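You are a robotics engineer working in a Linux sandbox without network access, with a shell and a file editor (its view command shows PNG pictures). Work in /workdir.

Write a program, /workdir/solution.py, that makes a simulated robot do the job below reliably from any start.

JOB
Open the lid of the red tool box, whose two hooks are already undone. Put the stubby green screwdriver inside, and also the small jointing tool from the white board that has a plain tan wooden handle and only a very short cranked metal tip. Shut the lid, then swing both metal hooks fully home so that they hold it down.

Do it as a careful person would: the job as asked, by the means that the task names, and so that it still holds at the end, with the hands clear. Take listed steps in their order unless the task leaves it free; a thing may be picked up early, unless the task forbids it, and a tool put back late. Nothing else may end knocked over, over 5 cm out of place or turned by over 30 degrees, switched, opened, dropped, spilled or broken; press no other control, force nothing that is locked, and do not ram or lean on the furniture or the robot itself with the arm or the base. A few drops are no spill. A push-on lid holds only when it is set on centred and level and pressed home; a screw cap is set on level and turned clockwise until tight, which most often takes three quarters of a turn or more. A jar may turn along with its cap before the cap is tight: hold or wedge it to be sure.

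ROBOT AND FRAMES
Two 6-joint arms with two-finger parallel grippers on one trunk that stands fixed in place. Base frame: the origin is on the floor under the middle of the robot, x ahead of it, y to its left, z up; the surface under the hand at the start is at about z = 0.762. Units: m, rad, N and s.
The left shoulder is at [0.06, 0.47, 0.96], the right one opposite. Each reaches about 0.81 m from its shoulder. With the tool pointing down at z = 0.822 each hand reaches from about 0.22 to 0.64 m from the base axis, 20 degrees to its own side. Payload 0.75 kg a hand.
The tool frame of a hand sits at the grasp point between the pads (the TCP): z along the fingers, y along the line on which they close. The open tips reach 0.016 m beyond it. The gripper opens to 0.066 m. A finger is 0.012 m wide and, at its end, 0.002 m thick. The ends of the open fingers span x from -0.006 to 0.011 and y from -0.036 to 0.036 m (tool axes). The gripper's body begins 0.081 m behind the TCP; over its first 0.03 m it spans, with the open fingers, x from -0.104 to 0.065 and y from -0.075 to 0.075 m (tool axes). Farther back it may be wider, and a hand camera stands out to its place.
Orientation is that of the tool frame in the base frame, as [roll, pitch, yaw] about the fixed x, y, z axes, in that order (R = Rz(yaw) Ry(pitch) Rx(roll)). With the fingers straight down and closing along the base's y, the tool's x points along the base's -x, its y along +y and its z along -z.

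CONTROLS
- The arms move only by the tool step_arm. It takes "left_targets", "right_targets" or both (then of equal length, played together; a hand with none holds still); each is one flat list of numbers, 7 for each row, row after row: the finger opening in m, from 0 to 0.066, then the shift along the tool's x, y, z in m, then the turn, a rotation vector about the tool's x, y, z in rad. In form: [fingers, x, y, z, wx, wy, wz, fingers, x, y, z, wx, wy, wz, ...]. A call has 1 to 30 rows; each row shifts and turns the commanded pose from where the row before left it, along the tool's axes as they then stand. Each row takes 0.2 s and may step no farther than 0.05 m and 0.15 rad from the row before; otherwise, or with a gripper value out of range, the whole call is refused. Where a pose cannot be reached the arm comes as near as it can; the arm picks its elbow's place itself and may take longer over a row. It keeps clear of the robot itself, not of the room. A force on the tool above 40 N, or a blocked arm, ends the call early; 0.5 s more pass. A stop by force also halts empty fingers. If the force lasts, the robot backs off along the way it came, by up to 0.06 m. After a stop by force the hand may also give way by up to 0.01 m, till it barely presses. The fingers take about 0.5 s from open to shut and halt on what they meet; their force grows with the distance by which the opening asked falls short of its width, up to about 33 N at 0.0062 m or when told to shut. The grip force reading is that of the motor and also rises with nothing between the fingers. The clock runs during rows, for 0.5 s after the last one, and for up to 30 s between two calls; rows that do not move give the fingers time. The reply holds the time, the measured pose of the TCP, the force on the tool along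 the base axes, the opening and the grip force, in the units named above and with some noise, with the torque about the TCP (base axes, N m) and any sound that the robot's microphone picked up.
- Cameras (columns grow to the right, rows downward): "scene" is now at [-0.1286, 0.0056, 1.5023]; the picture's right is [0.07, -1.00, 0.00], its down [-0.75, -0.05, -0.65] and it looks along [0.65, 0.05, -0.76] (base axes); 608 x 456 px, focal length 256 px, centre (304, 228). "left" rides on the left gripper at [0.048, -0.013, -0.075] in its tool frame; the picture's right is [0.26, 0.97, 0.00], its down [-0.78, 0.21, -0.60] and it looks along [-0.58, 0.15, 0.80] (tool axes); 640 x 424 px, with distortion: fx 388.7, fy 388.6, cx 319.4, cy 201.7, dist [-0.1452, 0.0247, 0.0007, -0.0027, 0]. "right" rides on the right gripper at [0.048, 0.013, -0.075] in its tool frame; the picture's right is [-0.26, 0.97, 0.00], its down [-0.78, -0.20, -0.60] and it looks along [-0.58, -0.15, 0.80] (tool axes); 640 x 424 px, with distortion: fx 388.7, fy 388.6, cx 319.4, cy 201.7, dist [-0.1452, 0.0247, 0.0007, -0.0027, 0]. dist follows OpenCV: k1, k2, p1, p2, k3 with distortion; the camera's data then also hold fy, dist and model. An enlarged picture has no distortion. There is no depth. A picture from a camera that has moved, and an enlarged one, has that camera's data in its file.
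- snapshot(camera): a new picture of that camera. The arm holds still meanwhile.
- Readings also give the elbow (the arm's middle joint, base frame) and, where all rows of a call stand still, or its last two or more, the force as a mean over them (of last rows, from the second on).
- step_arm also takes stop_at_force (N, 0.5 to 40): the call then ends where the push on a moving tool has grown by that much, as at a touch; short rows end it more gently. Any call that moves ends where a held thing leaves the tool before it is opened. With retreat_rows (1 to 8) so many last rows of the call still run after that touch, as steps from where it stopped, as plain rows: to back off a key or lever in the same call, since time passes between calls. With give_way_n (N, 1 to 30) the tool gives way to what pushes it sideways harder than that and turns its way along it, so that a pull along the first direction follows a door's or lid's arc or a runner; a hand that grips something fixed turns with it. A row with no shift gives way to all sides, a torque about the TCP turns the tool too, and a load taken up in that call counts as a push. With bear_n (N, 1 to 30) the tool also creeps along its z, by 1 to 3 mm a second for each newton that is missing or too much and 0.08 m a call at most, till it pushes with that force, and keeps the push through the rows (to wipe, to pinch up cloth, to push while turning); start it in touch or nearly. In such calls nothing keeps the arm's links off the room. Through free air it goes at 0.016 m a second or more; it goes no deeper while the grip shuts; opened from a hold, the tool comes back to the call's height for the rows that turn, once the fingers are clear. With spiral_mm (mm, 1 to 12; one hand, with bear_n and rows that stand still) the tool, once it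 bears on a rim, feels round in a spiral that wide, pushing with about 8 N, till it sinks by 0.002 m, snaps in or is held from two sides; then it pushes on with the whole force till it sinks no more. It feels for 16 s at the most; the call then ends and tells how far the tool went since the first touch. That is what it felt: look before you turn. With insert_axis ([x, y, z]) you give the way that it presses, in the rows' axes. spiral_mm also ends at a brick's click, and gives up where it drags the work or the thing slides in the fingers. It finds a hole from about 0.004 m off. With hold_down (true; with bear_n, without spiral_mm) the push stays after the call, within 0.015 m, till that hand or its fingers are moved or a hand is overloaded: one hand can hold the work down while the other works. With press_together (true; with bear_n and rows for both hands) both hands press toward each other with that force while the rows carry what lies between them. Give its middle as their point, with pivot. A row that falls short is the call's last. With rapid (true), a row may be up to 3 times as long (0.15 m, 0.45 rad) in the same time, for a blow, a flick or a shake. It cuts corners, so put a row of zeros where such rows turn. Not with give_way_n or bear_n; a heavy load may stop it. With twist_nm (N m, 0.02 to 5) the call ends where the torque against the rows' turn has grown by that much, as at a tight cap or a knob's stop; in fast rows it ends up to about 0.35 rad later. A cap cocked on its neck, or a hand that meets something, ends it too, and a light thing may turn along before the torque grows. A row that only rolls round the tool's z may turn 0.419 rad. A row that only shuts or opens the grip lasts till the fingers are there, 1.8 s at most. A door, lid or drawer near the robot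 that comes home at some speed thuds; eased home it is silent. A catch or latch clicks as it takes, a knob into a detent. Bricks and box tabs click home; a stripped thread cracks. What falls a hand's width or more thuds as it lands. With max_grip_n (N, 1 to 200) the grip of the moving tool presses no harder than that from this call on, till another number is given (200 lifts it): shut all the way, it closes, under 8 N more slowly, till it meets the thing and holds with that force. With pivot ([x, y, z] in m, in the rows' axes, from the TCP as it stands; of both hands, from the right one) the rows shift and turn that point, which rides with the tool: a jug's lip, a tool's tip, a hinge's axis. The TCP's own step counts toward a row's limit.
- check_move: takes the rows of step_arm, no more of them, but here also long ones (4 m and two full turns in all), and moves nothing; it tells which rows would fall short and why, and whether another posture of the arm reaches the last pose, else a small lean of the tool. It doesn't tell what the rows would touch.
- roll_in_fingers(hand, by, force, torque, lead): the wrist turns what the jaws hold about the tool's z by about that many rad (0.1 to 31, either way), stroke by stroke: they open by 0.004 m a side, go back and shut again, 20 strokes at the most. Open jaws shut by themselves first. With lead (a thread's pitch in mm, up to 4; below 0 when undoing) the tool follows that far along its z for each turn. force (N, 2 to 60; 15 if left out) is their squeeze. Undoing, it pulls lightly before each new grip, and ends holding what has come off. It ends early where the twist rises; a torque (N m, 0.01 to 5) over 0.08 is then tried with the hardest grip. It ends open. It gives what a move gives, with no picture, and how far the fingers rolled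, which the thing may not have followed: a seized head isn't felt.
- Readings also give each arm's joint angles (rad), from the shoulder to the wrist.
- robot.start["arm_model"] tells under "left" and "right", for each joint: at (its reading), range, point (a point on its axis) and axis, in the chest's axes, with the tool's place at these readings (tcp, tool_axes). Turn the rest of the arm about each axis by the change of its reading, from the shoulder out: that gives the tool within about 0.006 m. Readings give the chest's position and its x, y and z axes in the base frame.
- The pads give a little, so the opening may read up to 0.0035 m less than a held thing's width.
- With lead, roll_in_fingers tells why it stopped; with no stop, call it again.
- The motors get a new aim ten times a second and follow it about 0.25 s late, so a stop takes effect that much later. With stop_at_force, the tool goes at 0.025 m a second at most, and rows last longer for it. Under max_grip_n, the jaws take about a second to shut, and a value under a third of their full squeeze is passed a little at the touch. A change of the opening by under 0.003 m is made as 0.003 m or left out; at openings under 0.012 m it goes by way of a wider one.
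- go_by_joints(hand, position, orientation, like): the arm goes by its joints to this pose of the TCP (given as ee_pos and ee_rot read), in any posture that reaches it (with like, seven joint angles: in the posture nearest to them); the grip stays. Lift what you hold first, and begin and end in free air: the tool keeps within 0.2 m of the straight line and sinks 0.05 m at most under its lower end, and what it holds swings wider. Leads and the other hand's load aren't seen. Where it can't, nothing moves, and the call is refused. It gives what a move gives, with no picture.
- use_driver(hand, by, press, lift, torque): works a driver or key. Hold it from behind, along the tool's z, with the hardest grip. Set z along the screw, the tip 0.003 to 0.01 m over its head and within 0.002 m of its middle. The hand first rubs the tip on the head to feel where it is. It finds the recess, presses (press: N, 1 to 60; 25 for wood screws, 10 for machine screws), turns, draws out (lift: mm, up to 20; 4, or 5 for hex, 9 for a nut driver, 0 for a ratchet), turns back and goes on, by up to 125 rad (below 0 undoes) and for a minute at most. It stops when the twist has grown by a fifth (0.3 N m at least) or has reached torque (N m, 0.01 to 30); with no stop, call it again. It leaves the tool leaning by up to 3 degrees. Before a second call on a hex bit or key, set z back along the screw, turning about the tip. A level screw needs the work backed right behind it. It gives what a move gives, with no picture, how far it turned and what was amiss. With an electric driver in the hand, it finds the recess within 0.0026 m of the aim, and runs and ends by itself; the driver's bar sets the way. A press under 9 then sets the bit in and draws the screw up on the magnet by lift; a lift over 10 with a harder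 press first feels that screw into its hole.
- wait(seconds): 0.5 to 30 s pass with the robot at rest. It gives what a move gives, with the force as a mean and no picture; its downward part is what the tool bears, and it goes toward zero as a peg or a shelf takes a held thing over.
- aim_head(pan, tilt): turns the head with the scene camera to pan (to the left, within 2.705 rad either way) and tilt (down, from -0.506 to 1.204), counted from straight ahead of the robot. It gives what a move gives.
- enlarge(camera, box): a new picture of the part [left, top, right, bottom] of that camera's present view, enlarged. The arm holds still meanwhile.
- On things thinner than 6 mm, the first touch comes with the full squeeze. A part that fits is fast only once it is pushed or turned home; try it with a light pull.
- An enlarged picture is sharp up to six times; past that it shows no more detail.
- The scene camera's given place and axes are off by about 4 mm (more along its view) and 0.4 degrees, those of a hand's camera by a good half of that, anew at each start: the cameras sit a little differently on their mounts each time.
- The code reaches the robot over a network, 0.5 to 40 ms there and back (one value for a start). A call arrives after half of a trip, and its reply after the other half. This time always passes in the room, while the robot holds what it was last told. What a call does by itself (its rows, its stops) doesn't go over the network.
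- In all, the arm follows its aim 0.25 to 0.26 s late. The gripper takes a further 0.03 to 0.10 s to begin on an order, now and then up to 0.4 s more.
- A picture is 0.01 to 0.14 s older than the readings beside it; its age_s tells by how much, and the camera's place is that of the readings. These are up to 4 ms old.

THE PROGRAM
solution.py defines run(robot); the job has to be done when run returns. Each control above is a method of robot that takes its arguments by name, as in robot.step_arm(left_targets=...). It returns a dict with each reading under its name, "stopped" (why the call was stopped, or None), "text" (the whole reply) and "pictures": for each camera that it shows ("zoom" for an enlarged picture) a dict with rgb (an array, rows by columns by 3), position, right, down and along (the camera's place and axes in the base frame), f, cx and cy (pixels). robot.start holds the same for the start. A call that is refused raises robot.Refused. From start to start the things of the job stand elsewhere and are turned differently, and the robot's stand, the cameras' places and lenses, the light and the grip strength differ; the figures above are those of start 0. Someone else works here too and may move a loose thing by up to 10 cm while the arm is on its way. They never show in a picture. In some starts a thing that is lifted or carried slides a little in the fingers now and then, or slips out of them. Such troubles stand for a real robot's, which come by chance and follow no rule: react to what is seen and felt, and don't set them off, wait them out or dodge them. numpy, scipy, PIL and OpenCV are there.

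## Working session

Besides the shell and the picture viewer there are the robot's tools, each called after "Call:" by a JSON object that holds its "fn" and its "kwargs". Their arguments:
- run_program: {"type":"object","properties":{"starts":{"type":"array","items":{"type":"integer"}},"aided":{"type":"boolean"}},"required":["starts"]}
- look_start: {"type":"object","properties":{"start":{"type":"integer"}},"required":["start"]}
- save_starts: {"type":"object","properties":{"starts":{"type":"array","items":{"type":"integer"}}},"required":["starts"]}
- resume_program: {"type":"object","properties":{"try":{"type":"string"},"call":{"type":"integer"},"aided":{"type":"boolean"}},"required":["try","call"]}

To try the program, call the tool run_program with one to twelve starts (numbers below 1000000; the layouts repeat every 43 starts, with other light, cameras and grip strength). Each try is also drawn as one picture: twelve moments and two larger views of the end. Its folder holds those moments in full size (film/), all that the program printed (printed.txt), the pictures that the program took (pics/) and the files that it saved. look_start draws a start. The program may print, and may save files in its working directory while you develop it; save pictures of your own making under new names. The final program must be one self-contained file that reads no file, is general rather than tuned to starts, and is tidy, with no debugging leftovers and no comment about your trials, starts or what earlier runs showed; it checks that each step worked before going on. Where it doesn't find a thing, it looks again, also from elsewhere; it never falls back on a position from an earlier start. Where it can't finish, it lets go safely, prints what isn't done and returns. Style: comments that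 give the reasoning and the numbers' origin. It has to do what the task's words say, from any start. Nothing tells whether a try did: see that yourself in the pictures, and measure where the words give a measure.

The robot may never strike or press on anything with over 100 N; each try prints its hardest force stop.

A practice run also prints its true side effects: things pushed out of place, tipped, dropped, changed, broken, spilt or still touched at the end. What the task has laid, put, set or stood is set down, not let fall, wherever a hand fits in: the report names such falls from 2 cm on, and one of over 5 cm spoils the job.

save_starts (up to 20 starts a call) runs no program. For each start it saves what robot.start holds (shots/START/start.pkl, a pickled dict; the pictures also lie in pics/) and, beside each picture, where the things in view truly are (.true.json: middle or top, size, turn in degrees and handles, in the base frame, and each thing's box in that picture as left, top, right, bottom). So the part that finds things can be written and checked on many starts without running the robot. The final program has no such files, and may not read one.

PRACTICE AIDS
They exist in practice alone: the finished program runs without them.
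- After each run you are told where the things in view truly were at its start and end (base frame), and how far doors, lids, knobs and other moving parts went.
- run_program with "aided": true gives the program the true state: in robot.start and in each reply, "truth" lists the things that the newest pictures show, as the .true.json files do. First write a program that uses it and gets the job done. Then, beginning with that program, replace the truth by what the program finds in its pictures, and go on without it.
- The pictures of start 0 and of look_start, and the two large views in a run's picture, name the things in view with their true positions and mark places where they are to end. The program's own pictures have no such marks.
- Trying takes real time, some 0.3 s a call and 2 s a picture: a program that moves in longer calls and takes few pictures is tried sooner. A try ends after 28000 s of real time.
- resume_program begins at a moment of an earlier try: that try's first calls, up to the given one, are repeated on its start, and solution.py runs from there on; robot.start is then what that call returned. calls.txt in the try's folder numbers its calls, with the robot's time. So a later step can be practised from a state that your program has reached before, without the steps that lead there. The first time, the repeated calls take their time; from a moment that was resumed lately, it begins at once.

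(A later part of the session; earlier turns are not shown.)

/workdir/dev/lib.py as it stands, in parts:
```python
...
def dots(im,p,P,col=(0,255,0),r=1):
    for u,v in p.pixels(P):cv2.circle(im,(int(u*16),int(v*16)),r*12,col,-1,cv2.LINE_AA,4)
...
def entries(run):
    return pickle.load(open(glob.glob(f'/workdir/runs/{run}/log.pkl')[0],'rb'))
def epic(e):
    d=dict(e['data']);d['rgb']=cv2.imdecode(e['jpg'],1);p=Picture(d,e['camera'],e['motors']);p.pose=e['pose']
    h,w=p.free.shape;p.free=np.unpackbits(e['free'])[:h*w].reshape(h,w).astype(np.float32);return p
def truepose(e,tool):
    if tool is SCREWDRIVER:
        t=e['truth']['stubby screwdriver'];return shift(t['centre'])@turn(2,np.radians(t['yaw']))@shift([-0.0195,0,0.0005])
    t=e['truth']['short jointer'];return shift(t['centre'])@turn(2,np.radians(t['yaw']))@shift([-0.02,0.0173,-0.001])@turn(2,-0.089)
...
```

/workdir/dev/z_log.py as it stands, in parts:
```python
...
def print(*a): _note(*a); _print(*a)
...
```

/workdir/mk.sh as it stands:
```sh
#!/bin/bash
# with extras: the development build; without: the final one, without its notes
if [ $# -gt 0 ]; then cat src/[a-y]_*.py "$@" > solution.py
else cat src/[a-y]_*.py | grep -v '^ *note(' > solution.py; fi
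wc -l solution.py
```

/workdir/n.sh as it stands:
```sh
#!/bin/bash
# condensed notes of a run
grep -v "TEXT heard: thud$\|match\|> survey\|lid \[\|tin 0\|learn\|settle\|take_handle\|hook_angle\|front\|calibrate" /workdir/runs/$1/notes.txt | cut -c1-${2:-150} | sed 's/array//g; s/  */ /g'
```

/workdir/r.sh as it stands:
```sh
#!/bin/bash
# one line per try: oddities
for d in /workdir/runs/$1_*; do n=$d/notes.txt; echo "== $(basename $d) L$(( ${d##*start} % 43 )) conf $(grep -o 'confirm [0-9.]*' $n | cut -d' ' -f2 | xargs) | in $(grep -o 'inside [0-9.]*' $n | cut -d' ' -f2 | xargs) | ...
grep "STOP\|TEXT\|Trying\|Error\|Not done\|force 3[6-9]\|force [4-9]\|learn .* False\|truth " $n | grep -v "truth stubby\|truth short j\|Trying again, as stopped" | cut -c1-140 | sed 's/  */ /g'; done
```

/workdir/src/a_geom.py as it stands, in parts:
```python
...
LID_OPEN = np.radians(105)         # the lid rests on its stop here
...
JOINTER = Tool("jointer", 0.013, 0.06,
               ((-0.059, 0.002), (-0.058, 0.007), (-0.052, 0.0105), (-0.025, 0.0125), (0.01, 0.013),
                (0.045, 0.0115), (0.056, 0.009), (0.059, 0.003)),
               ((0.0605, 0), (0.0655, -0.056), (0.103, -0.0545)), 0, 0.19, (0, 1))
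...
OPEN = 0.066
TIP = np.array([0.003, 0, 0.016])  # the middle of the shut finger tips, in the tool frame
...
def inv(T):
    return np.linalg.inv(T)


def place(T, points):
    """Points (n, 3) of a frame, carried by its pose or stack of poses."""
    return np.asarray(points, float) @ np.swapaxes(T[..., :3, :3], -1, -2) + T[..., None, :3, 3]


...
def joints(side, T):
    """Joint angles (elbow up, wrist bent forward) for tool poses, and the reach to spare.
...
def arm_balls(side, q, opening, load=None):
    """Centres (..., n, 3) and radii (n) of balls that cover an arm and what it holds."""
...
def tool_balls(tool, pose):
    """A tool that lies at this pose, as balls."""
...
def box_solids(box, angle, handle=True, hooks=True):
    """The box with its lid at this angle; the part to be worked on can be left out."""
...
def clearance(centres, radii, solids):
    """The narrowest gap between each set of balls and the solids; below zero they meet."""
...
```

Call:
{"fn": "run_program", "kwargs": {"starts": [364,365,350,348,367,354,378,383,346,352,361,375], "aided": true}}

```text
start 364: the program ran to its end; ended at 479 s after 208 calls; force stops 0; side effects: none; picture: runs/044_start364/film.png
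truly, at the start (base frame, m): tool box lid middle [0.446, -0.123, 0.915], turned to -0.0 degrees (shut 0.0, open 105.0); stubby screwdriver middle [0.48, 0.21, 0.939], turned -90.0 degrees; tool box middle [0.446, -0.123, 0.822], turned 103.0 degrees; short jointer middle [0.774, -0.433, 0.792], turned 67.0 degrees; lid middle [0.48, 0.21, 0.921], turned -90.0 degrees; emulsion tin middle [0.48, 0.21, 0.84], turned -90.0 degrees
truly, at the end (base frame, m): tool box lid middle [0.425, -0.141, 0.915], turned to -0.0 degrees (shut 0.0, open 105.0); tool box middle [0.424, -0.142, 0.822], turned 103.0 degrees; right tool box hook middle [0.5, -0.001, 0.889], turned to 1.6 degrees (shut 0.0, open 80.0); left tool box hook middle [0.553, -0.234, 0.889], turned to 0.0 degrees (shut 0.0, open 80.0)
truly, parts that move: tool box lid turns from 0 (shut) to 105 (open) degrees: -0 at the start, -0 to 105 on the way, -0 at the end; right tool box hook turns from 0 (shut) to 80 (open) degrees: 50.3 at the start, 0 to 52 on the way, 1.6 at the end; safety drawer slides from 0 (shut) to 330 (open) mm: 0 at the start, 0 to 0 on the way, 0 at the end; left tool box hook turns from 0 (shut) to 80 (open) degrees: 50.6 at the start, -0 to 51.9 on the way, 0 at the end; fixings drawer slides from 0 (shut) to 330 (open) mm: 0 at the start, 0 to 0 on the way, 0 at the end
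Both tools are in the box, the lid is shut and both hooks are home. The box stands 3.1 cm from its place.

start 365: the program ran to its end; ended at 518 s after 223 calls; force stops 0; side effects: none; picture: runs/044_start365/film.png
truly, at the start (base frame, m): tool box lid middle [0.412, -0.232, 0.915], turned to -0.0 degrees (shut 0.0, open 105.0); stubby screwdriver middle [0.38, 0.11, 0.939], turned -90.0 degrees; tool box middle [0.412, -0.232, 0.822], turned 69.0 degrees; short jointer middle [0.674, -0.533, 0.792], turned 67.0 degrees; left tool box hook middle [0.459, -0.402, 0.869], turned to 50.3 degrees (shut 0.0, open 80.0); lid middle [0.38, 0.11, 0.921], turned -90.0 degrees
truly, at the end (base frame, m): tool box lid middle [0.396, -0.23, 0.915], turned to -0.0 degrees (shut 0.0, open 105.0); tool box middle [0.396, -0.23, 0.822], turned 94.0 degrees; right tool box hook middle [0.492, -0.104, 0.889], turned to 0.2 degrees (shut 0.0, open 80.0); left tool box hook middle [0.508, -0.341, 0.889], turned to 0.0 degrees (shut 0.0, open 80.0); plywood spot board middle [0.36, 0.76, 0.773], turned -90.0 degrees
truly, parts that move: tool box lid turns from 0 (shut) to 105 (open) degrees: -0 at the start, -0 to 105 on the way, -0 at the end; left tool box hook turns from 0 (shut) to 80 (open) degrees: 50.3 at the start, -0 to 52 on the way, 0 at the end; right tool box hook turns from 0 (shut) to 80 (open) degrees: 50.5 at the start, -0 to 52 on the way, 0.2 at the end
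Both tools are in the box, the lid is shut and both hooks are home. The box stands 2.4 cm from its place.

start 350: the program ran to its end; ended at 463 s after 207 calls; force stops 0; side effects: none; picture: runs/044_start350/film.png
truly, at the start (base frame, m): tool box lid middle [0.415, -0.211, 0.915], turned to -0.0 degrees (shut 0.0, open 105.0); stubby screwdriver middle [0.43, 0.16, 0.939], turned -90.0 degrees; tool box middle [0.415, -0.211, 0.822], turned 127.0 degrees; short jointer middle [0.724, -0.483, 0.792], turned 67.0 degrees; right tool box hook middle [0.414, -0.034, 0.87], turned to 50.4 degrees (shut 0.0, open 80.0); left tool box hook middle [0.584, -0.264, 0.87], turned to 50.2 degrees (shut 0.0, open 80.0); lid middle [0.43, 0.16, 0.921], turned -90.0 degrees; emulsion tin middle [0.43, 0.16, 0.84], turned -90.0 degrees
truly, at the end (base frame, m): tool box lid middle [0.378, -0.217, 0.915], turned to -0.0 degrees (shut 0.0, open 105.0); tool box middle [0.378, -0.218, 0.822], turned 113.0 degrees; right tool box hook middle [0.427, -0.067, 0.889], turned to 0.0 degrees (shut 0.0, open 80.0); left tool box hook middle [0.52, -0.287, 0.889], turned to 0.0 degrees (shut 0.0, open 80.0)
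truly, parts that move: tool box lid turns from 0 (shut) to 105 (open) degrees: -0 at the start, -0 to 105 on the way, -0 at the end; right tool box hook turns from 0 (shut) to 80 (open) degrees: 50.4 at the start, -0 to 52.5 on the way, 0 at the end; left tool box hook turns from 0 (shut) to 80 (open) degrees: 50.2 at the start, -0 to 51.9 on the way, 0 at the end; safety drawer slides from 0 (shut) to 330 (open) mm: 0 at the start, 0 to 0 on the way, 0 at the end; fixings drawer slides from 0 (shut) to 330 (open) mm: 0 at the start, 0 to 0 on the way, 0 at the end
Both tools are in the box, the lid is shut and both hooks are home. The box stands 3.6 cm from its place.

start 348: the program ran to its end; ended at 459 s after 214 calls; force stops 0; side effects: none; picture: runs/044_start348/film.png
truly, at the start (base frame, m): tool box lid middle [0.388, -0.139, 0.915], turned to -0.0 degrees (shut 0.0, open 105.0); stubby screwdriver middle [0.38, 0.21, 0.939], turned -90.0 degrees; tool box middle [0.388, -0.139, 0.822], turned 69.0 degrees; short jointer middle [0.674, -0.433, 0.792], turned 67.0 degrees; left tool box hook middle [0.433, -0.31, 0.869], turned to 50.3 degrees (shut 0.0, open 80.0); lid middle [0.38, 0.21, 0.921], turned -90.0 degrees; emulsion tin middle [0.38, 0.21, 0.84], turned -90.0 degrees; tan rag middle [0.563, -0.214, 0.765], its own corners [[0.588, -0.122, 0.769], [0.509, -0.244, 0.763], [0.59, -0.302, 0.767], [0.51, -0.182, 0.763]], 62% lying open
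truly, at the end (base frame, m): tool box lid middle [0.387, -0.131, 0.915], turned to -0.0 degrees (shut 0.0, open 105.0); tool box middle [0.387, -0.131, 0.822], turned 87.0 degrees; right tool box hook middle [0.497, -0.018, 0.889], turned to 0.0 degrees (shut 0.0, open 80.0); left tool box hook middle [0.484, -0.255, 0.889], turned to 0.0 degrees (shut 0.0, open 80.0); lid middle [0.38, 0.21, 0.921], turned -90.0 degrees
truly, parts that move: tool box lid turns from 0 (shut) to 105 (open) degrees: -0 at the start, -0 to 105 on the way, -0 at the end; left tool box hook turns from 0 (shut) to 80 (open) degrees: 50.3 at the start, -0 to 52 on the way, 0 at the end; right tool box hook turns from 0 (shut) to 80 (open) degrees: 50.3 at the start, -0 to 52.1 on the way, 0 at the end
Both tools are in the box, the lid is shut and both hooks are home. The box stands 1.1 cm from its place.

start 367: the program ran to its end; ended at 526 s after 245 calls; force stops 0; side effects: none; picture: runs/044_start367/film.png
truly, at the start (base frame, m): tool box lid middle [0.366, -0.136, 0.915], turned to -0.0 degrees (shut 0.0, open 105.0); stubby screwdriver middle [0.38, 0.21, 0.939], turned -90.0 degrees; tool box middle [0.366, -0.136, 0.822], turned 69.0 degrees; short jointer middle [0.674, -0.433, 0.792], turned 67.0 degrees; left tool box hook middle [0.411, -0.307, 0.869], turned to 50.3 degrees (shut 0.0, open 80.0); lid middle [0.38, 0.21, 0.921], turned -90.0 degrees; emulsion tin middle [0.38, 0.21, 0.84], turned -90.0 degrees; tan rag middle [0.563, -0.213, 0.765], its own corners [[0.588, -0.122, 0.769], [0.509, -0.244, 0.763], [0.59, -0.302, 0.767], [0.51, -0.182, 0.763]], 62% lying open
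truly, at the end (base frame, m): tool box lid middle [0.349, -0.127, 0.915], turned to -0.0 degrees (shut 0.0, open 105.0); tool box middle [0.349, -0.127, 0.822], turned 80.0 degrees; right tool box hook middle [0.473, -0.029, 0.889], turned to 0.0 degrees (shut 0.0, open 80.0); left tool box hook middle [0.43, -0.263, 0.889], turned to 0.0 degrees (shut 0.0, open 80.0); lid middle [0.38, 0.21, 0.921], turned -90.0 degrees
truly, parts that move: tool box lid turns from 0 (shut) to 105 (open) degrees: -0 at the start, -0 to 105 on the way, -0 at the end; left tool box hook turns from 0 (shut) to 80 (open) degrees: 50.3 at the start, -0 to 52 on the way, 0 at the end; right tool box hook turns from 0 (shut) to 80 (open) degrees: 50.3 at the start, -0 to 52.1 on the way, 0 at the end
Trying again, as stopped in row 5 (right hand): the held thing left the tool; the commanded pose is now the measured one.
Both tools are in the box, the lid is shut and both hooks are home. The box stands 2.3 cm from its place.

start 354: the program ran to its end; ended at 584 s after 271 calls; force stops 0; side effects: none; picture: runs/044_start354/film.png
truly, at the start (base frame, m): tool box lid middle [0.376, 0.058, 0.915], turned to -0.0 degrees (shut 0.0, open 105.0); stubby screwdriver middle [0.38, 0.36, 0.939], turned -90.0 degrees; tool box middle [0.376, 0.058, 0.822], turned 51.0 degrees; short jointer middle [0.674, -0.283, 0.792], turned 67.0 degrees; lid middle [0.38, 0.36, 0.921], turned -90.0 degrees; emulsion tin middle [0.38, 0.36, 0.84], turned -90.0 degrees
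truly, at the end (base frame, m): tool box lid middle [0.376, 0.062, 0.915], turned to -0.0 degrees (shut 0.0, open 105.0); tool box middle [0.376, 0.062, 0.822], turned 75.0 degrees; right tool box hook middle [0.508, 0.149, 0.889], turned to 0.0 degrees (shut 0.0, open 80.0); left tool box hook middle [0.445, -0.08, 0.889], turned to 0.0 degrees (shut 0.0, open 80.0); lid middle [0.378, 0.362, 0.921], turned -91.0 degrees; emulsion tin middle [0.378, 0.362, 0.84], turned -91.0 degrees
truly, parts that move: tool box lid turns from 0 (shut) to 105 (open) degrees: -0 at the start, -0 to 105 on the way, -0 at the end; right tool box hook turns from 0 (shut) to 80 (open) degrees: 50.3 at the start, -0 to 53.4 on the way, 0 at the end; left tool box hook turns from 0 (shut) to 80 (open) degrees: 50.7 at the start, -0 to 52.1 on the way, 0 at the end
Trying again, as stopped in row 5 (right hand): the held thing left the tool; the commanded pose is now the measured one.
Trying again, as the fingers missed the jointer.
Both tools are in the box, the lid is shut and both hooks are home. The box stands 0.5 cm from its place.

start 378: the program ran to its end; ended at 507 s after 221 calls; force stops 0; side effects: none; picture: runs/044_start378/film.png
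truly, at the start (base frame, m): tool box lid middle [0.365, -0.082, 0.915], turned to -0.0 degrees (shut 0.0, open 105.0); stubby screwdriver middle [0.38, 0.26, 0.939], turned -90.0 degrees; tool box middle [0.365, -0.082, 0.822], turned 112.0 degrees; short jointer middle [0.674, -0.383, 0.792], turned 67.0 degrees; right tool box hook middle [0.408, 0.089, 0.87], turned to 50.2 degrees (shut 0.0, open 80.0); lid middle [0.38, 0.26, 0.921], turned -90.0 degrees; emulsion tin middle [0.38, 0.26, 0.84], turned -90.0 degrees
truly, at the end (base frame, m): tool box lid middle [0.365, -0.089, 0.915], turned to -0.0 degrees (shut 0.0, open 105.0); tool box middle [0.364, -0.089, 0.822], turned 111.0 degrees; right tool box hook middle [0.419, 0.06, 0.889], turned to 0.0 degrees (shut 0.0, open 80.0); left tool box hook middle [0.505, -0.162, 0.889], turned to 0.0 degrees (shut 0.0, open 80.0); lid middle [0.38, 0.26, 0.921], turned -90.0 degrees
truly, parts that move: tool box lid turns from 0 (shut) to 105 (open) degrees: -0 at the start, -0 to 105 on the way, -0 at the end; right tool box hook turns from 0 (shut) to 80 (open) degrees: 50.2 at the start, -0 to 51.7 on the way, 0 at the end; left tool box hook turns from 0 (shut) to 80 (open) degrees: 50 at the start, -0 to 51.4 on the way, 0 at the end; safety drawer slides from 0 (shut) to 330 (open) mm: 0 at the start, 0 to 0 on the way, 0 at the end
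Trying again, as stopped in row 7 (right hand): the held thing left the tool; the commanded pose is now the measured one.
Both tools are in the box, the lid is shut and both hooks are home. The box stands 0.8 cm from its place.

start 383: the program ran to its end; ended at 454 s after 193 calls; force stops 0; side effects: none; picture: runs/044_start383/film.png
truly, at the start (base frame, m): tool box lid middle [0.413, -0.161, 0.915], turned to -0.0 degrees (shut 0.0, open 105.0); stubby screwdriver middle [0.38, 0.26, 0.939], turned -90.0 degrees; tool box middle [0.413, -0.161, 0.822], turned 110.0 degrees; short jointer middle [0.674, -0.383, 0.792], turned 67.0 degrees; lid middle [0.38, 0.26, 0.921], turned -90.0 degrees; emulsion tin middle [0.38, 0.26, 0.84], turned -90.0 degrees
truly, at the end (base frame, m): tool box lid middle [0.413, -0.163, 0.915], turned to -0.0 degrees (shut 0.0, open 105.0); tool box middle [0.413, -0.163, 0.822], turned 109.0 degrees; right tool box hook middle [0.472, -0.016, 0.889], turned to 0.0 degrees (shut 0.0, open 80.0); left tool box hook middle [0.551, -0.241, 0.889], turned to 0.0 degrees (shut 0.0, open 80.0); lid middle [0.38, 0.26, 0.921], turned -90.0 degrees
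truly, parts that move: tool box lid turns from 0 (shut) to 105 (open) degrees: -0 at the start, -0 to 105 on the way, -0 at the end; right tool box hook turns from 0 (shut) to 80 (open) degrees: 50.4 at the start, -0 to 52.3 on the way, 0 at the end; left tool box hook turns from 0 (shut) to 80 (open) degrees: 50.1 at the start, -0 to 52.1 on the way, 0 at the end
Both tools are in the box, the lid is shut and both hooks are home. The box stands 0.6 cm from its place.

start 346: the program ran to its end; ended at 460 s after 223 calls; force stops 0; side effects: none; picture: runs/044_start346/film.png
truly, at the start (base frame, m): tool box lid middle [0.448, 0.042, 0.916], turned to -0.0 degrees (shut 0.0, open 105.0); stubby screwdriver middle [0.38, 0.41, 0.939], turned -90.0 degrees; tool box middle [0.449, 0.042, 0.822], turned -89.0 degrees; short jointer middle [0.674, -0.233, 0.792], turned 67.0 degrees; right tool box hook middle [0.347, -0.103, 0.869], turned to 50.2 degrees (shut 0.0, open 80.0); left tool box hook middle [0.341, 0.183, 0.869], turned to 50.9 degrees (shut 0.0, open 80.0); lid middle [0.38, 0.41, 0.921], turned -90.0 degrees; emulsion tin middle [0.38, 0.41, 0.84], turned -90.0 degrees
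truly, at the end (base frame, m): tool box lid middle [0.453, 0.045, 0.916], turned to -0.0 degrees (shut 0.0, open 105.0); tool box middle [0.454, 0.045, 0.823], turned -89.0 degrees; right tool box hook middle [0.353, -0.077, 0.889], turned to 0.0 degrees (shut 0.0, open 80.0); left tool box hook middle [0.347, 0.161, 0.889], turned to 0.0 degrees (shut 0.0, open 80.0); lid middle [0.38, 0.41, 0.921], turned -90.0 degrees; emulsion tin middle [0.38, 0.41, 0.84], turned -90.0 degrees
truly, parts that move: tool box lid turns from 0 (shut) to 105 (open) degrees: -0 at the start, -0 to 105 on the way, -0 at the end; right tool box hook turns from 0 (shut) to 80 (open) degrees: 50.2 at the start, -0 to 52.2 on the way, 0 at the end; left tool box hook turns from 0 (shut) to 80 (open) degrees: 50.9 at the start, -0 to 52.7 on the way, 0 at the end
Trying again, as the fingers missed the jointer.
Both tools are in the box, the lid is shut and both hooks are home. The box stands 1.1 cm from its place.

start 352: the program ran to its end; ended at 410 s after 187 calls; force stops 0; side effects: none; picture: runs/044_start352/film.png
truly, at the start (base frame, m): tool box lid middle [0.377, -0.083, 0.915], turned to -0.0 degrees (shut 0.0, open 105.0); stubby screwdriver middle [0.38, 0.31, 0.939], turned -90.0 degrees; tool box middle [0.377, -0.083, 0.822], turned -92.0 degrees; short jointer middle [0.674, -0.333, 0.792], turned 67.0 degrees; right tool box hook middle [0.268, -0.222, 0.869], turned to 50.3 degrees (shut 0.0, open 80.0); left tool box hook middle [0.277, 0.063, 0.869], turned to 50.3 degrees (shut 0.0, open 80.0); lid middle [0.38, 0.31, 0.921], turned -90.0 degrees; emulsion tin middle [0.38, 0.31, 0.84], turned -90.0 degrees; tan rag middle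 [0.563, -0.114, 0.765], its own corners [[0.588, -0.022, 0.769], [0.509, -0.144, 0.763], [0.59, -0.202, 0.767], [0.51, -0.082, 0.763]], 62% lying open
truly, at the end (base frame, m): tool box lid middle [0.383, -0.083, 0.915], turned to -0.0 degrees (shut 0.0, open 105.0); tool box middle [0.384, -0.083, 0.822], turned -92.0 degrees; right tool box hook middle [0.275, -0.198, 0.889], turned to 0.0 degrees (shut 0.0, open 80.0); left tool box hook middle [0.284, 0.04, 0.889], turned to 0.0 degrees (shut 0.0, open 80.0); lid middle [0.38, 0.31, 0.921], turned -90.0 degrees; emulsion tin middle [0.38, 0.31, 0.84], turned -90.0 degrees
truly, parts that move: tool box lid turns from 0 (shut) to 105 (open) degrees: -0 at the start, -0 to 105 on the way, -0 at the end; right tool box hook turns from 0 (shut) to 80 (open) degrees: 50.3 at the start, -0 to 52.1 on the way, 0 at the end; left tool box hook turns from 0 (shut) to 80 (open) degrees: 50.3 at the start, -0 to 52 on the way, 0 at the end
Both tools are in the box, the lid is shut and both hooks are home. The box stands 0.6 cm from its place.

start 361: the program ran to its end; ended at 402 s after 188 calls; force stops 0; side effects: none; picture: runs/044_start361/film.png
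truly, at the start (base frame, m): tool box lid middle [0.387, -0.084, 0.915], turned to -0.0 degrees (shut 0.0, open 105.0); stubby screwdriver middle [0.38, 0.31, 0.939], turned -90.0 degrees; tool box middle [0.387, -0.084, 0.822], turned -98.0 degrees; short jointer middle [0.674, -0.333, 0.792], turned 67.0 degrees; right tool box hook middle [0.264, -0.211, 0.869], turned to 50.3 degrees (shut 0.0, open 80.0); left tool box hook middle [0.303, 0.072, 0.869], turned to 50.3 degrees (shut 0.0, open 80.0); lid middle [0.38, 0.31, 0.921], turned -90.0 degrees; emulsion tin middle [0.38, 0.31, 0.84], turned -90.0 degrees
truly, at the end (base frame, m): tool box lid middle [0.397, -0.09, 0.915], turned to -0.0 degrees (shut 0.0, open 105.0); tool box middle [0.397, -0.09, 0.822], turned -99.0 degrees; right tool box hook middle [0.276, -0.192, 0.889], turned to 0.0 degrees (shut 0.0, open 80.0); left tool box hook middle [0.312, 0.043, 0.889], turned to 0.0 degrees (shut 0.0, open 80.0); lid middle [0.38, 0.31, 0.921], turned -90.0 degrees; emulsion tin middle [0.38, 0.31, 0.84], turned -90.0 degrees
truly, parts that move: tool box lid turns from 0 (shut) to 105 (open) degrees: -0 at the start, -0 to 105 on the way, -0 at the end; right tool box hook turns from 0 (shut) to 80 (open) degrees: 50.3 at the start, -0 to 52 on the way, 0 at the end; left tool box hook turns from 0 (shut) to 80 (open) degrees: 50.3 at the start, -0 to 51.9 on the way, 0 at the end; safety drawer slides from 0 (shut) to 330 (open) mm: 0 at the start, 0 to 0 on the way, 0 at the end
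Both tools are in the box, the lid is shut and both hooks are home. The box stands 1.0 cm from its place.

start 375: the program ran to its end; ended at 396 s after 187 calls; force stops 0; side effects: none; picture: runs/044_start375/film.png
truly, at the start (base frame, m): tool box lid middle [0.416, 0.043, 0.915], turned to -0.0 degrees (shut 0.0, open 105.0); stubby screwdriver middle [0.38, 0.41, 0.939], turned -90.0 degrees; tool box middle [0.416, 0.043, 0.822], turned -95.0 degrees; short jointer middle [0.674, -0.233, 0.792], turned 67.0 degrees; right tool box hook middle [0.299, -0.09, 0.869], turned to 50.3 degrees (shut 0.0, open 80.0); left tool box hook middle [0.325, 0.195, 0.869], turned to 50.3 degrees (shut 0.0, open 80.0); lid middle [0.38, 0.41, 0.921], turned -90.0 degrees; emulsion tin middle [0.38, 0.41, 0.84], turned -90.0 degrees
truly, at the end (base frame, m): tool box lid middle [0.424, 0.046, 0.915], turned to -0.0 degrees (shut 0.0, open 105.0); tool box middle [0.424, 0.046, 0.822], turned -96.0 degrees; right tool box hook middle [0.309, -0.062, 0.889], turned to 0.0 degrees (shut 0.0, open 80.0); left tool box hook middle [0.332, 0.175, 0.889], turned to 0.0 degrees (shut 0.0, open 80.0); lid middle [0.38, 0.41, 0.921], turned -90.0 degrees; emulsion tin middle [0.38, 0.41, 0.84], turned -90.0 degrees
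truly, parts that move: tool box lid turns from 0 (shut) to 105 (open) degrees: -0 at the start, -0 to 105 on the way, -0 at the end; right tool box hook turns from 0 (shut) to 80 (open) degrees: 50.3 at the start, -0 to 52.1 on the way, 0 at the end; left tool box hook turns from 0 (shut) to 80 (open) degrees: 50.3 at the start, -0 to 52 on the way, 0 at the end
Both tools are in the box, the lid is shut and both hooks are home. The box stands 1.6 cm from its place.
```

```bash
cd /workdir && sed -i 's/grep -v "truth stubby/grep -v "learn\\|truth stubby/' r.sh && ./r.sh 044; cat > hk.sh <<'E'
for d in /workdir/runs/$1_*; do echo -n "$(basename $d) L$(( ${d##*start} % 43 )) "; grep "hook pressed\|\] hook -\?1 " $d/notes.txt | sed 's/.*pressed//; s/.*hook -\?1 [0-9.]* [0-9.]* / -> /' | awk '{gsub(/[][]/,""); if ($1=="->") printf "%s | ", $2; else printf "(%.0f %.0f %.0f) ", $1,$2,$3}'; echo; done
E
bash hk.sh 044
```

```text
== 044_start346 L2 conf 0.75 0.68 0.67 | in 0.85 0.59 | spotmin 0.37 | room 7 6 4 6 | hook 0.57 0.27 0;0.5 0.24 1; cpu 120
[118] Trying again, as the fingers missed the jointer.
== 044_start348 L4 conf 0.75 0.68 | in 0.75 0.71 | spotmin 0.42 | room 1 9 8 8 | hook 0.46 0.23 1;0.5 0.34 -3; cpu 171
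[50] truth tool box [0.388, -0.139, 0.822] -> [0.382, -0.132, 0.822] 69.0
[82] truth tool box [0.381, -0.135, 0.822] -> [0.389, -0.14, 0.822] 86.0
[189] truth tool box [0.388, -0.138, 0.822] -> [0.387, -0.13, 0.822] 87.0
== 044_start350 L6 conf 0.76 0.69 | in 0.72 0.72 | spotmin 0.46 | room 0 7 7 7 | hook 0.52 0.31 3;0.47 0.26 -2; cpu 226
[72] truth tool box [0.415, -0.213, 0.822] -> [0.374, -0.213, 0.822] 114.0
[167] TEXT heard: thud
[198] truth tool box [0.375, -0.212, 0.822] -> [0.378, -0.218, 0.822] 113.0
== 044_start352 L8 conf 0.75 0.7 | in 0.87 0.44 | spotmin 0.46 | room 9 9 9 | hook 0.61 0.26 0;0.46 0.21 1; cpu 106
[181] truth tool box [0.382, -0.089, 0.822] -> [0.384, -0.083, 0.822] -92.0
== 044_start354 L10 conf 0.79 0.69 0.69 0.61 | in 0.93 0.6 | spotmin 0.35 | room 1 6 9 7 5 9 | hook 0.47 0.23 0;0.5 0.3 0; cpu 530
[54] truth tool box [0.377, 0.05, 0.822] -> [0.379, 0.047, 0.828] 48.0
[55] truth tool box [0.379, 0.047, 0.828] -> [0.379, 0.044, 0.822] 48.0
[78] truth tool box [0.379, 0.044, 0.822] -> [0.376, 0.05, 0.822] 61.0
[79] truth tool box [0.376, 0.05, 0.822] -> [0.375, 0.058, 0.822] 74.0
[137] STOPPED stopped in row 5 (right hand): the held thing left the tool; the commanded pose is now the measured one
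[165] Trying again, as the fingers missed the jointer.
== 044_start361 L17 conf 0.75 0.71 | in 0.87 0.47 | spotmin 0.45 | room 7 7 7 | hook 0.61 0.27 1;0.49 0.19 1; cpu 102
== 044_start364 L20 conf 0.73 0.65 | in 0.87 0.59 | spotmin 0.42 | room -5 0 0 1 | hook 0.45 0.28 0;0.45 0.32 1; cpu 185
[73] truth tool box [0.443, -0.125, 0.822] -> [0.427, -0.136, 0.822] 103.0
== 044_start365 L21 conf 0.8 0.67 | in 0.88 0.6 | spotmin 0.45 | room -9 -7 3 4 5 | hook 0.52 0.27 1;0.52 0.37 2; cpu 298
[74] truth tool box [0.403, -0.237, 0.822] -> [0.397, -0.245, 0.822] 92.0
[74] force 36
[97] truth tool box [0.399, -0.247, 0.822] -> [0.397, -0.229, 0.822] 94.0
== 044_start367 L23 conf 0.73 0.67 0.63 | in 0.78 0.56 | spotmin 0.42 | room 2 9 9 7 9 | hook 0.5 0.21 1;0.45 0.29 1; cpu 171
[82] truth tool box [0.364, -0.134, 0.822] -> [0.35, -0.131, 0.822] 80.0
[138] STOPPED stopped in row 5 (right hand): the held thing left the tool; the commanded pose is now the measured one
== 044_start375 L31 conf 0.74 0.71 | in 0.87 0.58 | spotmin 0.43 | room 8 8 8 | hook 0.61 0.29 1;0.58 0.21 0; cpu 105
[181] truth tool box [0.421, 0.039, 0.822] -> [0.424, 0.046, 0.822] -96.0
== 044_start378 L34 conf 0.8 0.7 0.61 | in 0.9 0.57 | spotmin 0.39 | room 9 9 5 9 | hook 0.45 0.26 0;0.52 0.23 -1; cpu 199
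[116] STOPPED stopped in row 7 (right hand): the held thing left the tool; the commanded pose is now the measured one
== 044_start383 L39 conf 0.76 0.67 | in 0.62 0.6 | spotmin 0.5 | room 4 5 5 | hook 0.43 0.26 1;0.48 0.26 0; cpu 138
044_start346 L2 (1 5 -2) 0 | (-1 -6 -2) 1 | 
044_start348 L4 (3 2 1) 1 | (9 3 -1) -3 | 
044_start350 L6 (1 -1 1) 3 | (3 -8 2) -2 | 
044_start352 L8 (-1 5 -1) 0 | (-1 -5 -1) 1 | 
044_start354 L10 (2 3 -0) 0 | (4 -2 -0) 0 | 
044_start361 L17 (-2 3 -1) 1 | (-2 -3 -1) 1 | 
044_start364 L20 (3 -1 2) 0 | (0 -8 13) 1 | 
044_start365 L21 (2 -1 1) 1 | (3 -3 -7) 2 | 
044_start367 L23 (3 2 -1) 1 | (4 -1 -1) 1 | 
044_start375 L31 (-1 4 -1) 1 | (-2 -5 -1) 0 | 
044_start378 L34 (0 -1 0) 0 | (3 -4 -0) -1 | 
044_start383 L39 (-0 -2 -1) 1 | (5 -4 -3) 0 | 
```

```bash
cd /workdir && for r in 346 354 367 378; do echo == $r; ./n.sh 044_start$r 120 | grep -A26 -m1 "> pick jointer" | grep -v "spot\|room\|> stow\|> find\|> pick\|Trying again, as stopped"; done; grep -h "lower\|grip jointer" runs/04[34]*/notes.txt | grep -B1 "grip jointer" | grep -v "^--" | paste - - | sed 's/\[[0-9]*\] //g; s/  */ /g' | awk '{printf "%s; ", $0}' | sed 's/lower //g; s/grip jointer//g; s/\t//g'
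```

```text
== 346
[116] lower [ 2.7 -1.4 5.5]
[118] truth short jointer [0.674, -0.233, 0.792] -> [0.683, -0.235, 0.792] 66.0
[118] grip jointer 0.0
[118] Trying again, as the fingers missed the jointer.
[129] confirm 0.67 [ 0.652 -0.236 0.793 1.12 0. ] 0.7939 57.0
[140] truth short jointer [0.683, -0.235, 0.792] -> [0.703, -0.213, 0.792] 65.0
[144] lower [ 1.2 -0.6 0.4]
[145] grip jointer 0.0241
[146] truth short jointer [0.705, -0.214, 0.792] -> [0.702, -0.216, 0.854] 62.0
[146] > put
[148] truth short jointer [0.702, -0.216, 0.856] -> [0.627, -0.147, 1.284] 78.0
[149] truth short jointer [0.627, -0.147, 1.284] -> [0.48, 0.06, 0.934] 99.0
[152] truth short jointer [0.48, 0.059, 0.929] -> [0.483, 0.062, 0.789] 98.0
[152] lower [2.6 2.1 6.6]
[155] truth short jointer [0.481, 0.059, 0.787] -> [0.48, 0.059, 0.779] 98.0
[160] inside 0.59 [0.46 0.037 0.778 1.636 0. ]
== 354
[134] lower [-0.8 1.9 1.9]
[136] grip jointer 0.0227
[137] truth short jointer [0.676, -0.283, 0.792] -> [0.675, -0.289, 0.792] 69.0
[137] STOPPED stopped in row 5 (right hand): the held thing left the tool; the commanded pose is now the measured one
[148] confirm 0.69 [ 0.643 -0.311 0.793 1.153 0. ] 0.7965 64.0
[159] truth short jointer [0.675, -0.289, 0.792] -> [0.703, -0.277, 0.792] 70.0
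[163] lower [3.1 0.2 9. ]
[165] truth short jointer [0.701, -0.278, 0.792] -> [0.695, -0.277, 0.792] 56.0
[165] grip jointer 0.0
[165] Trying again, as the fingers missed the jointer.
[176] confirm 0.61 [ 0.661 -0.292 0.793 0.939 0. ] 0.7967 60.0
== 367
[136] lower [-0.9 0.5 0. ]
[137] grip jointer 0.0236
[138] truth short jointer [0.675, -0.431, 0.792] -> [0.674, -0.441, 0.792] 70.0
[138] STOPPED stopped in row 5 (right hand): the held thing left the tool; the commanded pose is now the measured one
[149] confirm 0.63 [ 0.645 -0.446 0.793 1.15 0. ] 0.7962 63.0
[165] lower [-0.2 0.9 -0.5]
[166] grip jointer 0.0236
[167] truth short jointer [0.674, -0.44, 0.792] -> [0.671, -0.441, 0.86] 70.0
[167] > put
[169] truth short jointer [0.671, -0.441, 0.86] -> [0.337, -0.095, 0.932] 130.0
[171] truth short jointer [0.337, -0.095, 0.932] -> [0.333, -0.09, 0.929] 130.0
[172] truth short jointer [0.333, -0.09, 0.929] -> [0.336, -0.092, 0.783] 130.0
[172] lower [ 1.1 -0.9 1.6]
[175] truth short jointer [0.336, -0.09, 0.783] -> [0.34, -0.086, 0.778] 132.0
[180] inside 0.56 [ 0.335 -0.115 0.778 2.195 0. ]
== 378
[112] lower [0.1 1.6 1. ]
[113] truth short jointer [0.674, -0.383, 0.792] -> [0.67, -0.376, 0.793] 74.0
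[113] grip jointer 0.0223
[114] truth short jointer [0.67, -0.376, 0.793] -> [0.668, -0.375, 0.857] 75.0
[114] > put
[116] truth short jointer [0.669, -0.375, 0.859] -> [0.639, -0.389, 0.785] 57.0
[116] STOPPED stopped in row 7 (right hand): the held thing left the tool; the commanded pose is now the measured one
[126] confirm 0.61 [ 0.646 -0.423 0.793 1.085 1. ] 0.7926 58.0
[142] lower [-1.8 1.3 0.8]
[144] truth short jointer [0.639, -0.389, 0.785] -> [0.646, -0.389, 0.786] 52.0
[144] grip jointer 0.0242
[145] truth short jointer [0.646, -0.389, 0.786] -> [0.642, -0.388, 0.851] 52.0
[145] > put
[147] truth short jointer [0.642, -0.388, 0.853] -> [0.412, -0.176, 0.959] -160.0
[150] truth short jointer [0.414, -0.177, 0.957] -> [0.414, -0.175, 0.81] -160.0
[-0.1 0.3 0.7] 0.0241; [-1. 1.3 0.7] 0.0223; [-0. -0.4 -0.2] 0.0238; [-0.7 -0.2 0.1] 0.0231; [0.2 0.4 1.2] 0.0239; [-0.8 -1.2 -1. ] 0.0229; [-0.5 -1.6 1.3] 0.0232; [ 0.2 -0.2 0.1] 0.0239; [ 2.7 -1.4 5.5] 0.0; [ 1.2 -0.6 0.4] 0.0241; [ 0.8 -0.6 -0.2] 0.0241; [ 3.2 -3.2 7.1] 0.0228; [-2. -0.5 0. ] 0.024; [-0.8 1.9 1.9] 0.0227; [3.1 0.2 9. ] 0.0; [0.6 1.7 0.1] 0.0242; [-1.6 0.5 -3.7] 0.0237; [ 1.1 -0.5 2.4] 0.0221; [-0.1 -1.1 -0.7] 0.0232; [-0.9 0.5 0. ] 0.0236; [-0.2 0.9 -0.5] 0.0236; [-0.5 0.9 -0.5] 0.024; [0.1 1.6 1. ] 0.0223; [-1.8 1.3 0.8] 0.0242; [0.8 1.5 2.3] 0.0222; 
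```

```bash
cd /workdir && for t in jointer screwdriver; do echo $t; for f in runs/03[3-9]*/notes.txt runs/04*/notes.txt; do grep -h "lower\|grip $t" $f | grep -B1 "grip $t" | grep -v "^--" | paste - - | sed 's/\[[0-9]*\] //g; s/[][]//g' | awk -v n=$(basename $(dirname $f)) '{split(n,a,"start"); print $4, $7, n, "L" a[2]%43}'; done | sort -n > /tmp/l_$t; wc -l < /tmp/l_$t; awk '$1>2.5 || $2<0.02' /tmp/l_$t | tr '\n' ';'; echo; done
```

```text
jointer
78
-3.1 0.0 035_start238 L23;3.8 0.0227 033_start230 L15;4.1 0.0238 041_start271 L13;5.5 0.0 044_start346 L2;7.1 0.0228 044_start350 L6;9. 0.0 044_start354 L10;18.1 0.0224 042_start264 L6;
screwdriver
69
2.8 0.0269 035_start236 L21;3.5 0.0343 041_start278 L20;4.2 0.0281 042_start279 L21;
```

```bash
cd /workdir/dev && grep -A14 -m1 "> pick jointer" ../runs/044_start346/notes.txt | grep -v learn | cut -c1-120; cat > p10.py <<'E'
from lib import *
E=[e for e in entries('044_start346') if e['what']=='pick jointer' and e['call']<118]
ims=[]
for e in E[-2:]:
    p=epic(e); im=p.rgb.copy(); tp=truepose(e,JOINTER)
    dots(im,p,tool_balls(JOINTER,tp)[:,:3],(0,255,0),2); dots(im,p,tool_balls(JOINTER,e['places']['jointer'])[:,:3],(255,0,0),2)
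    h=e['hands'][p.camera][0]; dots(im,p,place(h,[TIP+Y*0.033,TIP-Y*0.033]),(255,255,0),3); ims.append(im[...,::-1])
    print(e['call'],(inv(tp)@h)[:3,:].round(3))
    q=joints(p.camera,h)[0]; print(clearance(*arm_balls(p.camera,q,OPEN),box_solids(e['box'],LID_OPEN)))
cv2.imwrite('/workdir/view/a.png',np.hstack(ims))
E
python p10.py
```

```text
[101] > pick jointer
[105]   spot 0.51 [ 0.647 -0.233  0.793  1.109  0.   ] [ 9.6  2.5 -0.5]
[108]   spot 0.46 [ 0.645 -0.24   0.793  1.076  0.   ] [-7.  -0.8  0.2]
[110]   settle 1 2.0
[111]   spot 0.43 [ 0.645 -0.235  0.793  1.073  0.   ] [ 4.6  1.7 -0.3]
[115]   settle 1 2.7
[116] lower [ 2.7 -1.4  5.5]
[118]   truth short jointer [0.674, -0.233, 0.792] -> [0.683, -0.235, 0.792] 66.0
[118] grip jointer 0.0
[118] Trying again, as the fingers missed the jointer.
[120] > survey
[123] tin 0.78184533 [0.369 0.409]
108 [[ 0.863  0.028  0.504 -0.011]
 [ 0.029 -1.     0.005  0.006]
 [ 0.504  0.01  -0.863  0.103]]
0.0717587192693346
111 [[ 0.867 -0.007  0.499 -0.01 ]
 [-0.009 -1.     0.001  0.006]
 [ 0.499 -0.006 -0.867  0.048]]
0.06966106934602383
```

View /workdir/view/a.png

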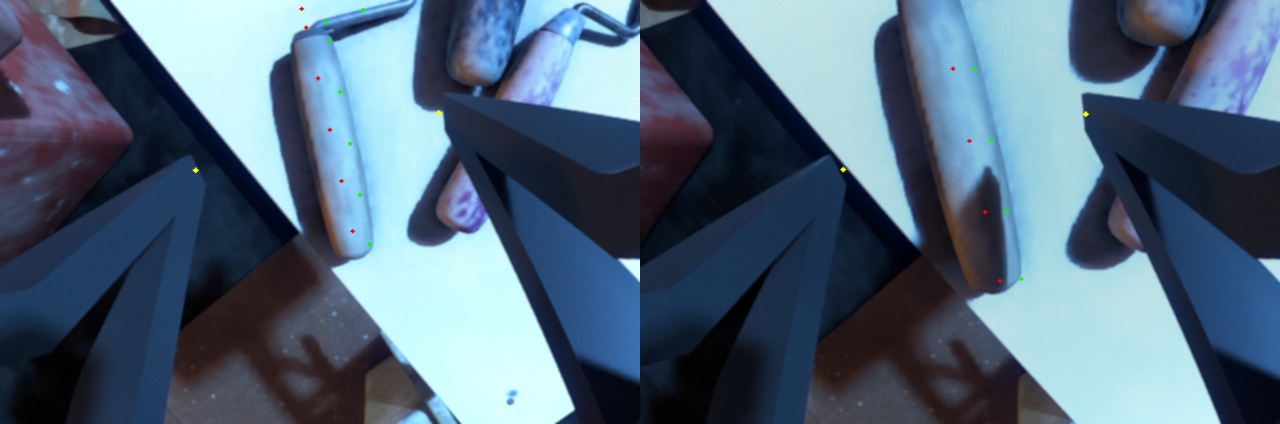

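```bash
cd /workdir && sed -n '134,140p' runs/044_start367/calls.txt | cut -c1-260; cat > solution.py <<'E'
import numpy as np
from scipy.spatial.transform import Rotation
def run(robot):
    r=robot.wait(seconds=0.5)
    for i in range(9):
        R=Rotation.from_euler('xyz',r['right_ee_rot']).as_matrix()
        d=R.T@[0,0,0.01]
        r=robot.step_arm(right_targets=[0,*map(float,d),0,0,0])
        t=[t for t in robot.snapshot(camera='right').get('truth') or [] if t['name']=='short jointer']
        print(round(r['right_ee_pos'][2],4),r['right_grip_width'],r['right_grasp_force'],t and (t[0]['centre'],t[0]['yaw']),r['stopped'])
E
```

```text
134 295.3 s step_arm
135 296.5 s step_arm
136 298.4 s step_arm
137 299.4 s step_arm
138 301.4 s step_arm
139 302.2 s step_arm
140 303.3 s step_arm
```

Call:
{"fn": "resume_program", "kwargs": {"try": "044_start367", "call": 137, "aided": true}}

```text
start 367: the program ran to its end; ended at 308 s after 19 calls; force stops 0; side effects: none; picture: runs/045_start367/film.png
truly, at the start (base frame, m): tool box lid middle [0.366, -0.136, 0.915], turned to -0.0 degrees (shut 0.0, open 105.0); stubby screwdriver middle [0.38, 0.21, 0.939], turned -90.0 degrees; tool box middle [0.366, -0.136, 0.822], turned 69.0 degrees; short jointer middle [0.674, -0.433, 0.792], turned 67.0 degrees; left tool box hook middle [0.411, -0.307, 0.869], turned to 50.3 degrees (shut 0.0, open 80.0); lid middle [0.38, 0.21, 0.921], turned -90.0 degrees; emulsion tin middle [0.38, 0.21, 0.84], turned -90.0 degrees; tan rag middle [0.563, -0.213, 0.765], its own corners [[0.588, -0.122, 0.769], [0.509, -0.244, 0.763], [0.59, -0.302, 0.767], [0.51, -0.182, 0.763]], 62% lying open
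truly, at the end (base frame, m): tool box lid middle [0.199, -0.104, 0.968], turned to 105.0 degrees (shut 0.0, open 105.0); tool box middle [0.35, -0.131, 0.822], turned 80.0 degrees; short jointer middle [0.665, -0.432, 0.792], turned 66.0 degrees; right tool box hook middle [0.478, -0.008, 0.869], turned to 51.2 degrees (shut 0.0, open 80.0); left tool box hook middle [0.428, -0.29, 0.869], turned to 51.2 degrees (shut 0.0, open 80.0); pointing jointer middle [0.781, -0.472, 0.792], turned 31.0 degrees; flat jointer middle [0.772, -0.293, 0.793], turned 6.0 degrees; tongue trowel middle [0.847, -0.366, 0.799], turned 59.0 degrees; tan rag middle [0.563, -0.213, 0.765], its own corners [[0.588, -0.122, 0.769], [0.509, -0.244, 0.763], [0.59, -0.302, 0.767], [0.51, -0.182, 0.763]], 62% lying open; notched spreader middle [0.856, -0.236, 0.785], turned 107.0 degrees; finishing trowel middle [0.928, -0.558, 0.803], turned -121.0 degrees; bucket trowel middle [0.772, -0.154, 0.816], turned 161.0 degrees; lid middle [0.38, 0.21, 0.921], turned -90.0 degrees
truly, parts that move: tool box lid turns from 0 (shut) to 105 (open) degrees: -0 at the start, -0 to 105 on the way, 105 at the end; left tool box hook turns from 0 (shut) to 80 (open) degrees: 50.3 at the start, 50.3 to 51.2 on the way, 51.2 at the end; right tool box hook turns from 0 (shut) to 80 (open) degrees: 51.2 at the start, 51.2 to 51.2 on the way, 51.2 at the end
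0.8051 0.0236 21.8 ([0.672, -0.43, 0.792], 68.0) None
0.8052 0.0236 22.4 ([0.668, -0.429, 0.792], 69.0) None
0.8076 0.0236 21.6 ([0.666, -0.429, 0.793], 69.0) None
0.816 0.0245 0.0 ([0.665, -0.433, 0.793], 69.0) None
0.822 0.0 17.0 ([0.665, -0.432, 0.792], 66.0) stopped in row 1 (right hand): the held thing left the tool; the commanded pose is now the measured one
0.8219 0.0 17.2 ([0.665, -0.432, 0.792], 66.0) None
0.8229 0.0 17.0 ([0.665, -0.432, 0.792], 66.0) None
0.8336 0.0 17.3 ([0.665, -0.432, 0.792], 66.0) None
0.8431 0.0 16.9 ([0.665, -0.432, 0.792], 66.0) None
```

```bash
cd /workdir && ./mk.sh && python /tmp/unused.py && awk 'length>100' solution.py; grep -n "note\|truth\|pickle\|open(" solution.py | grep -v "arms.open\|def open"
```

```text
2109 solution.py
def run
undefined set()
```

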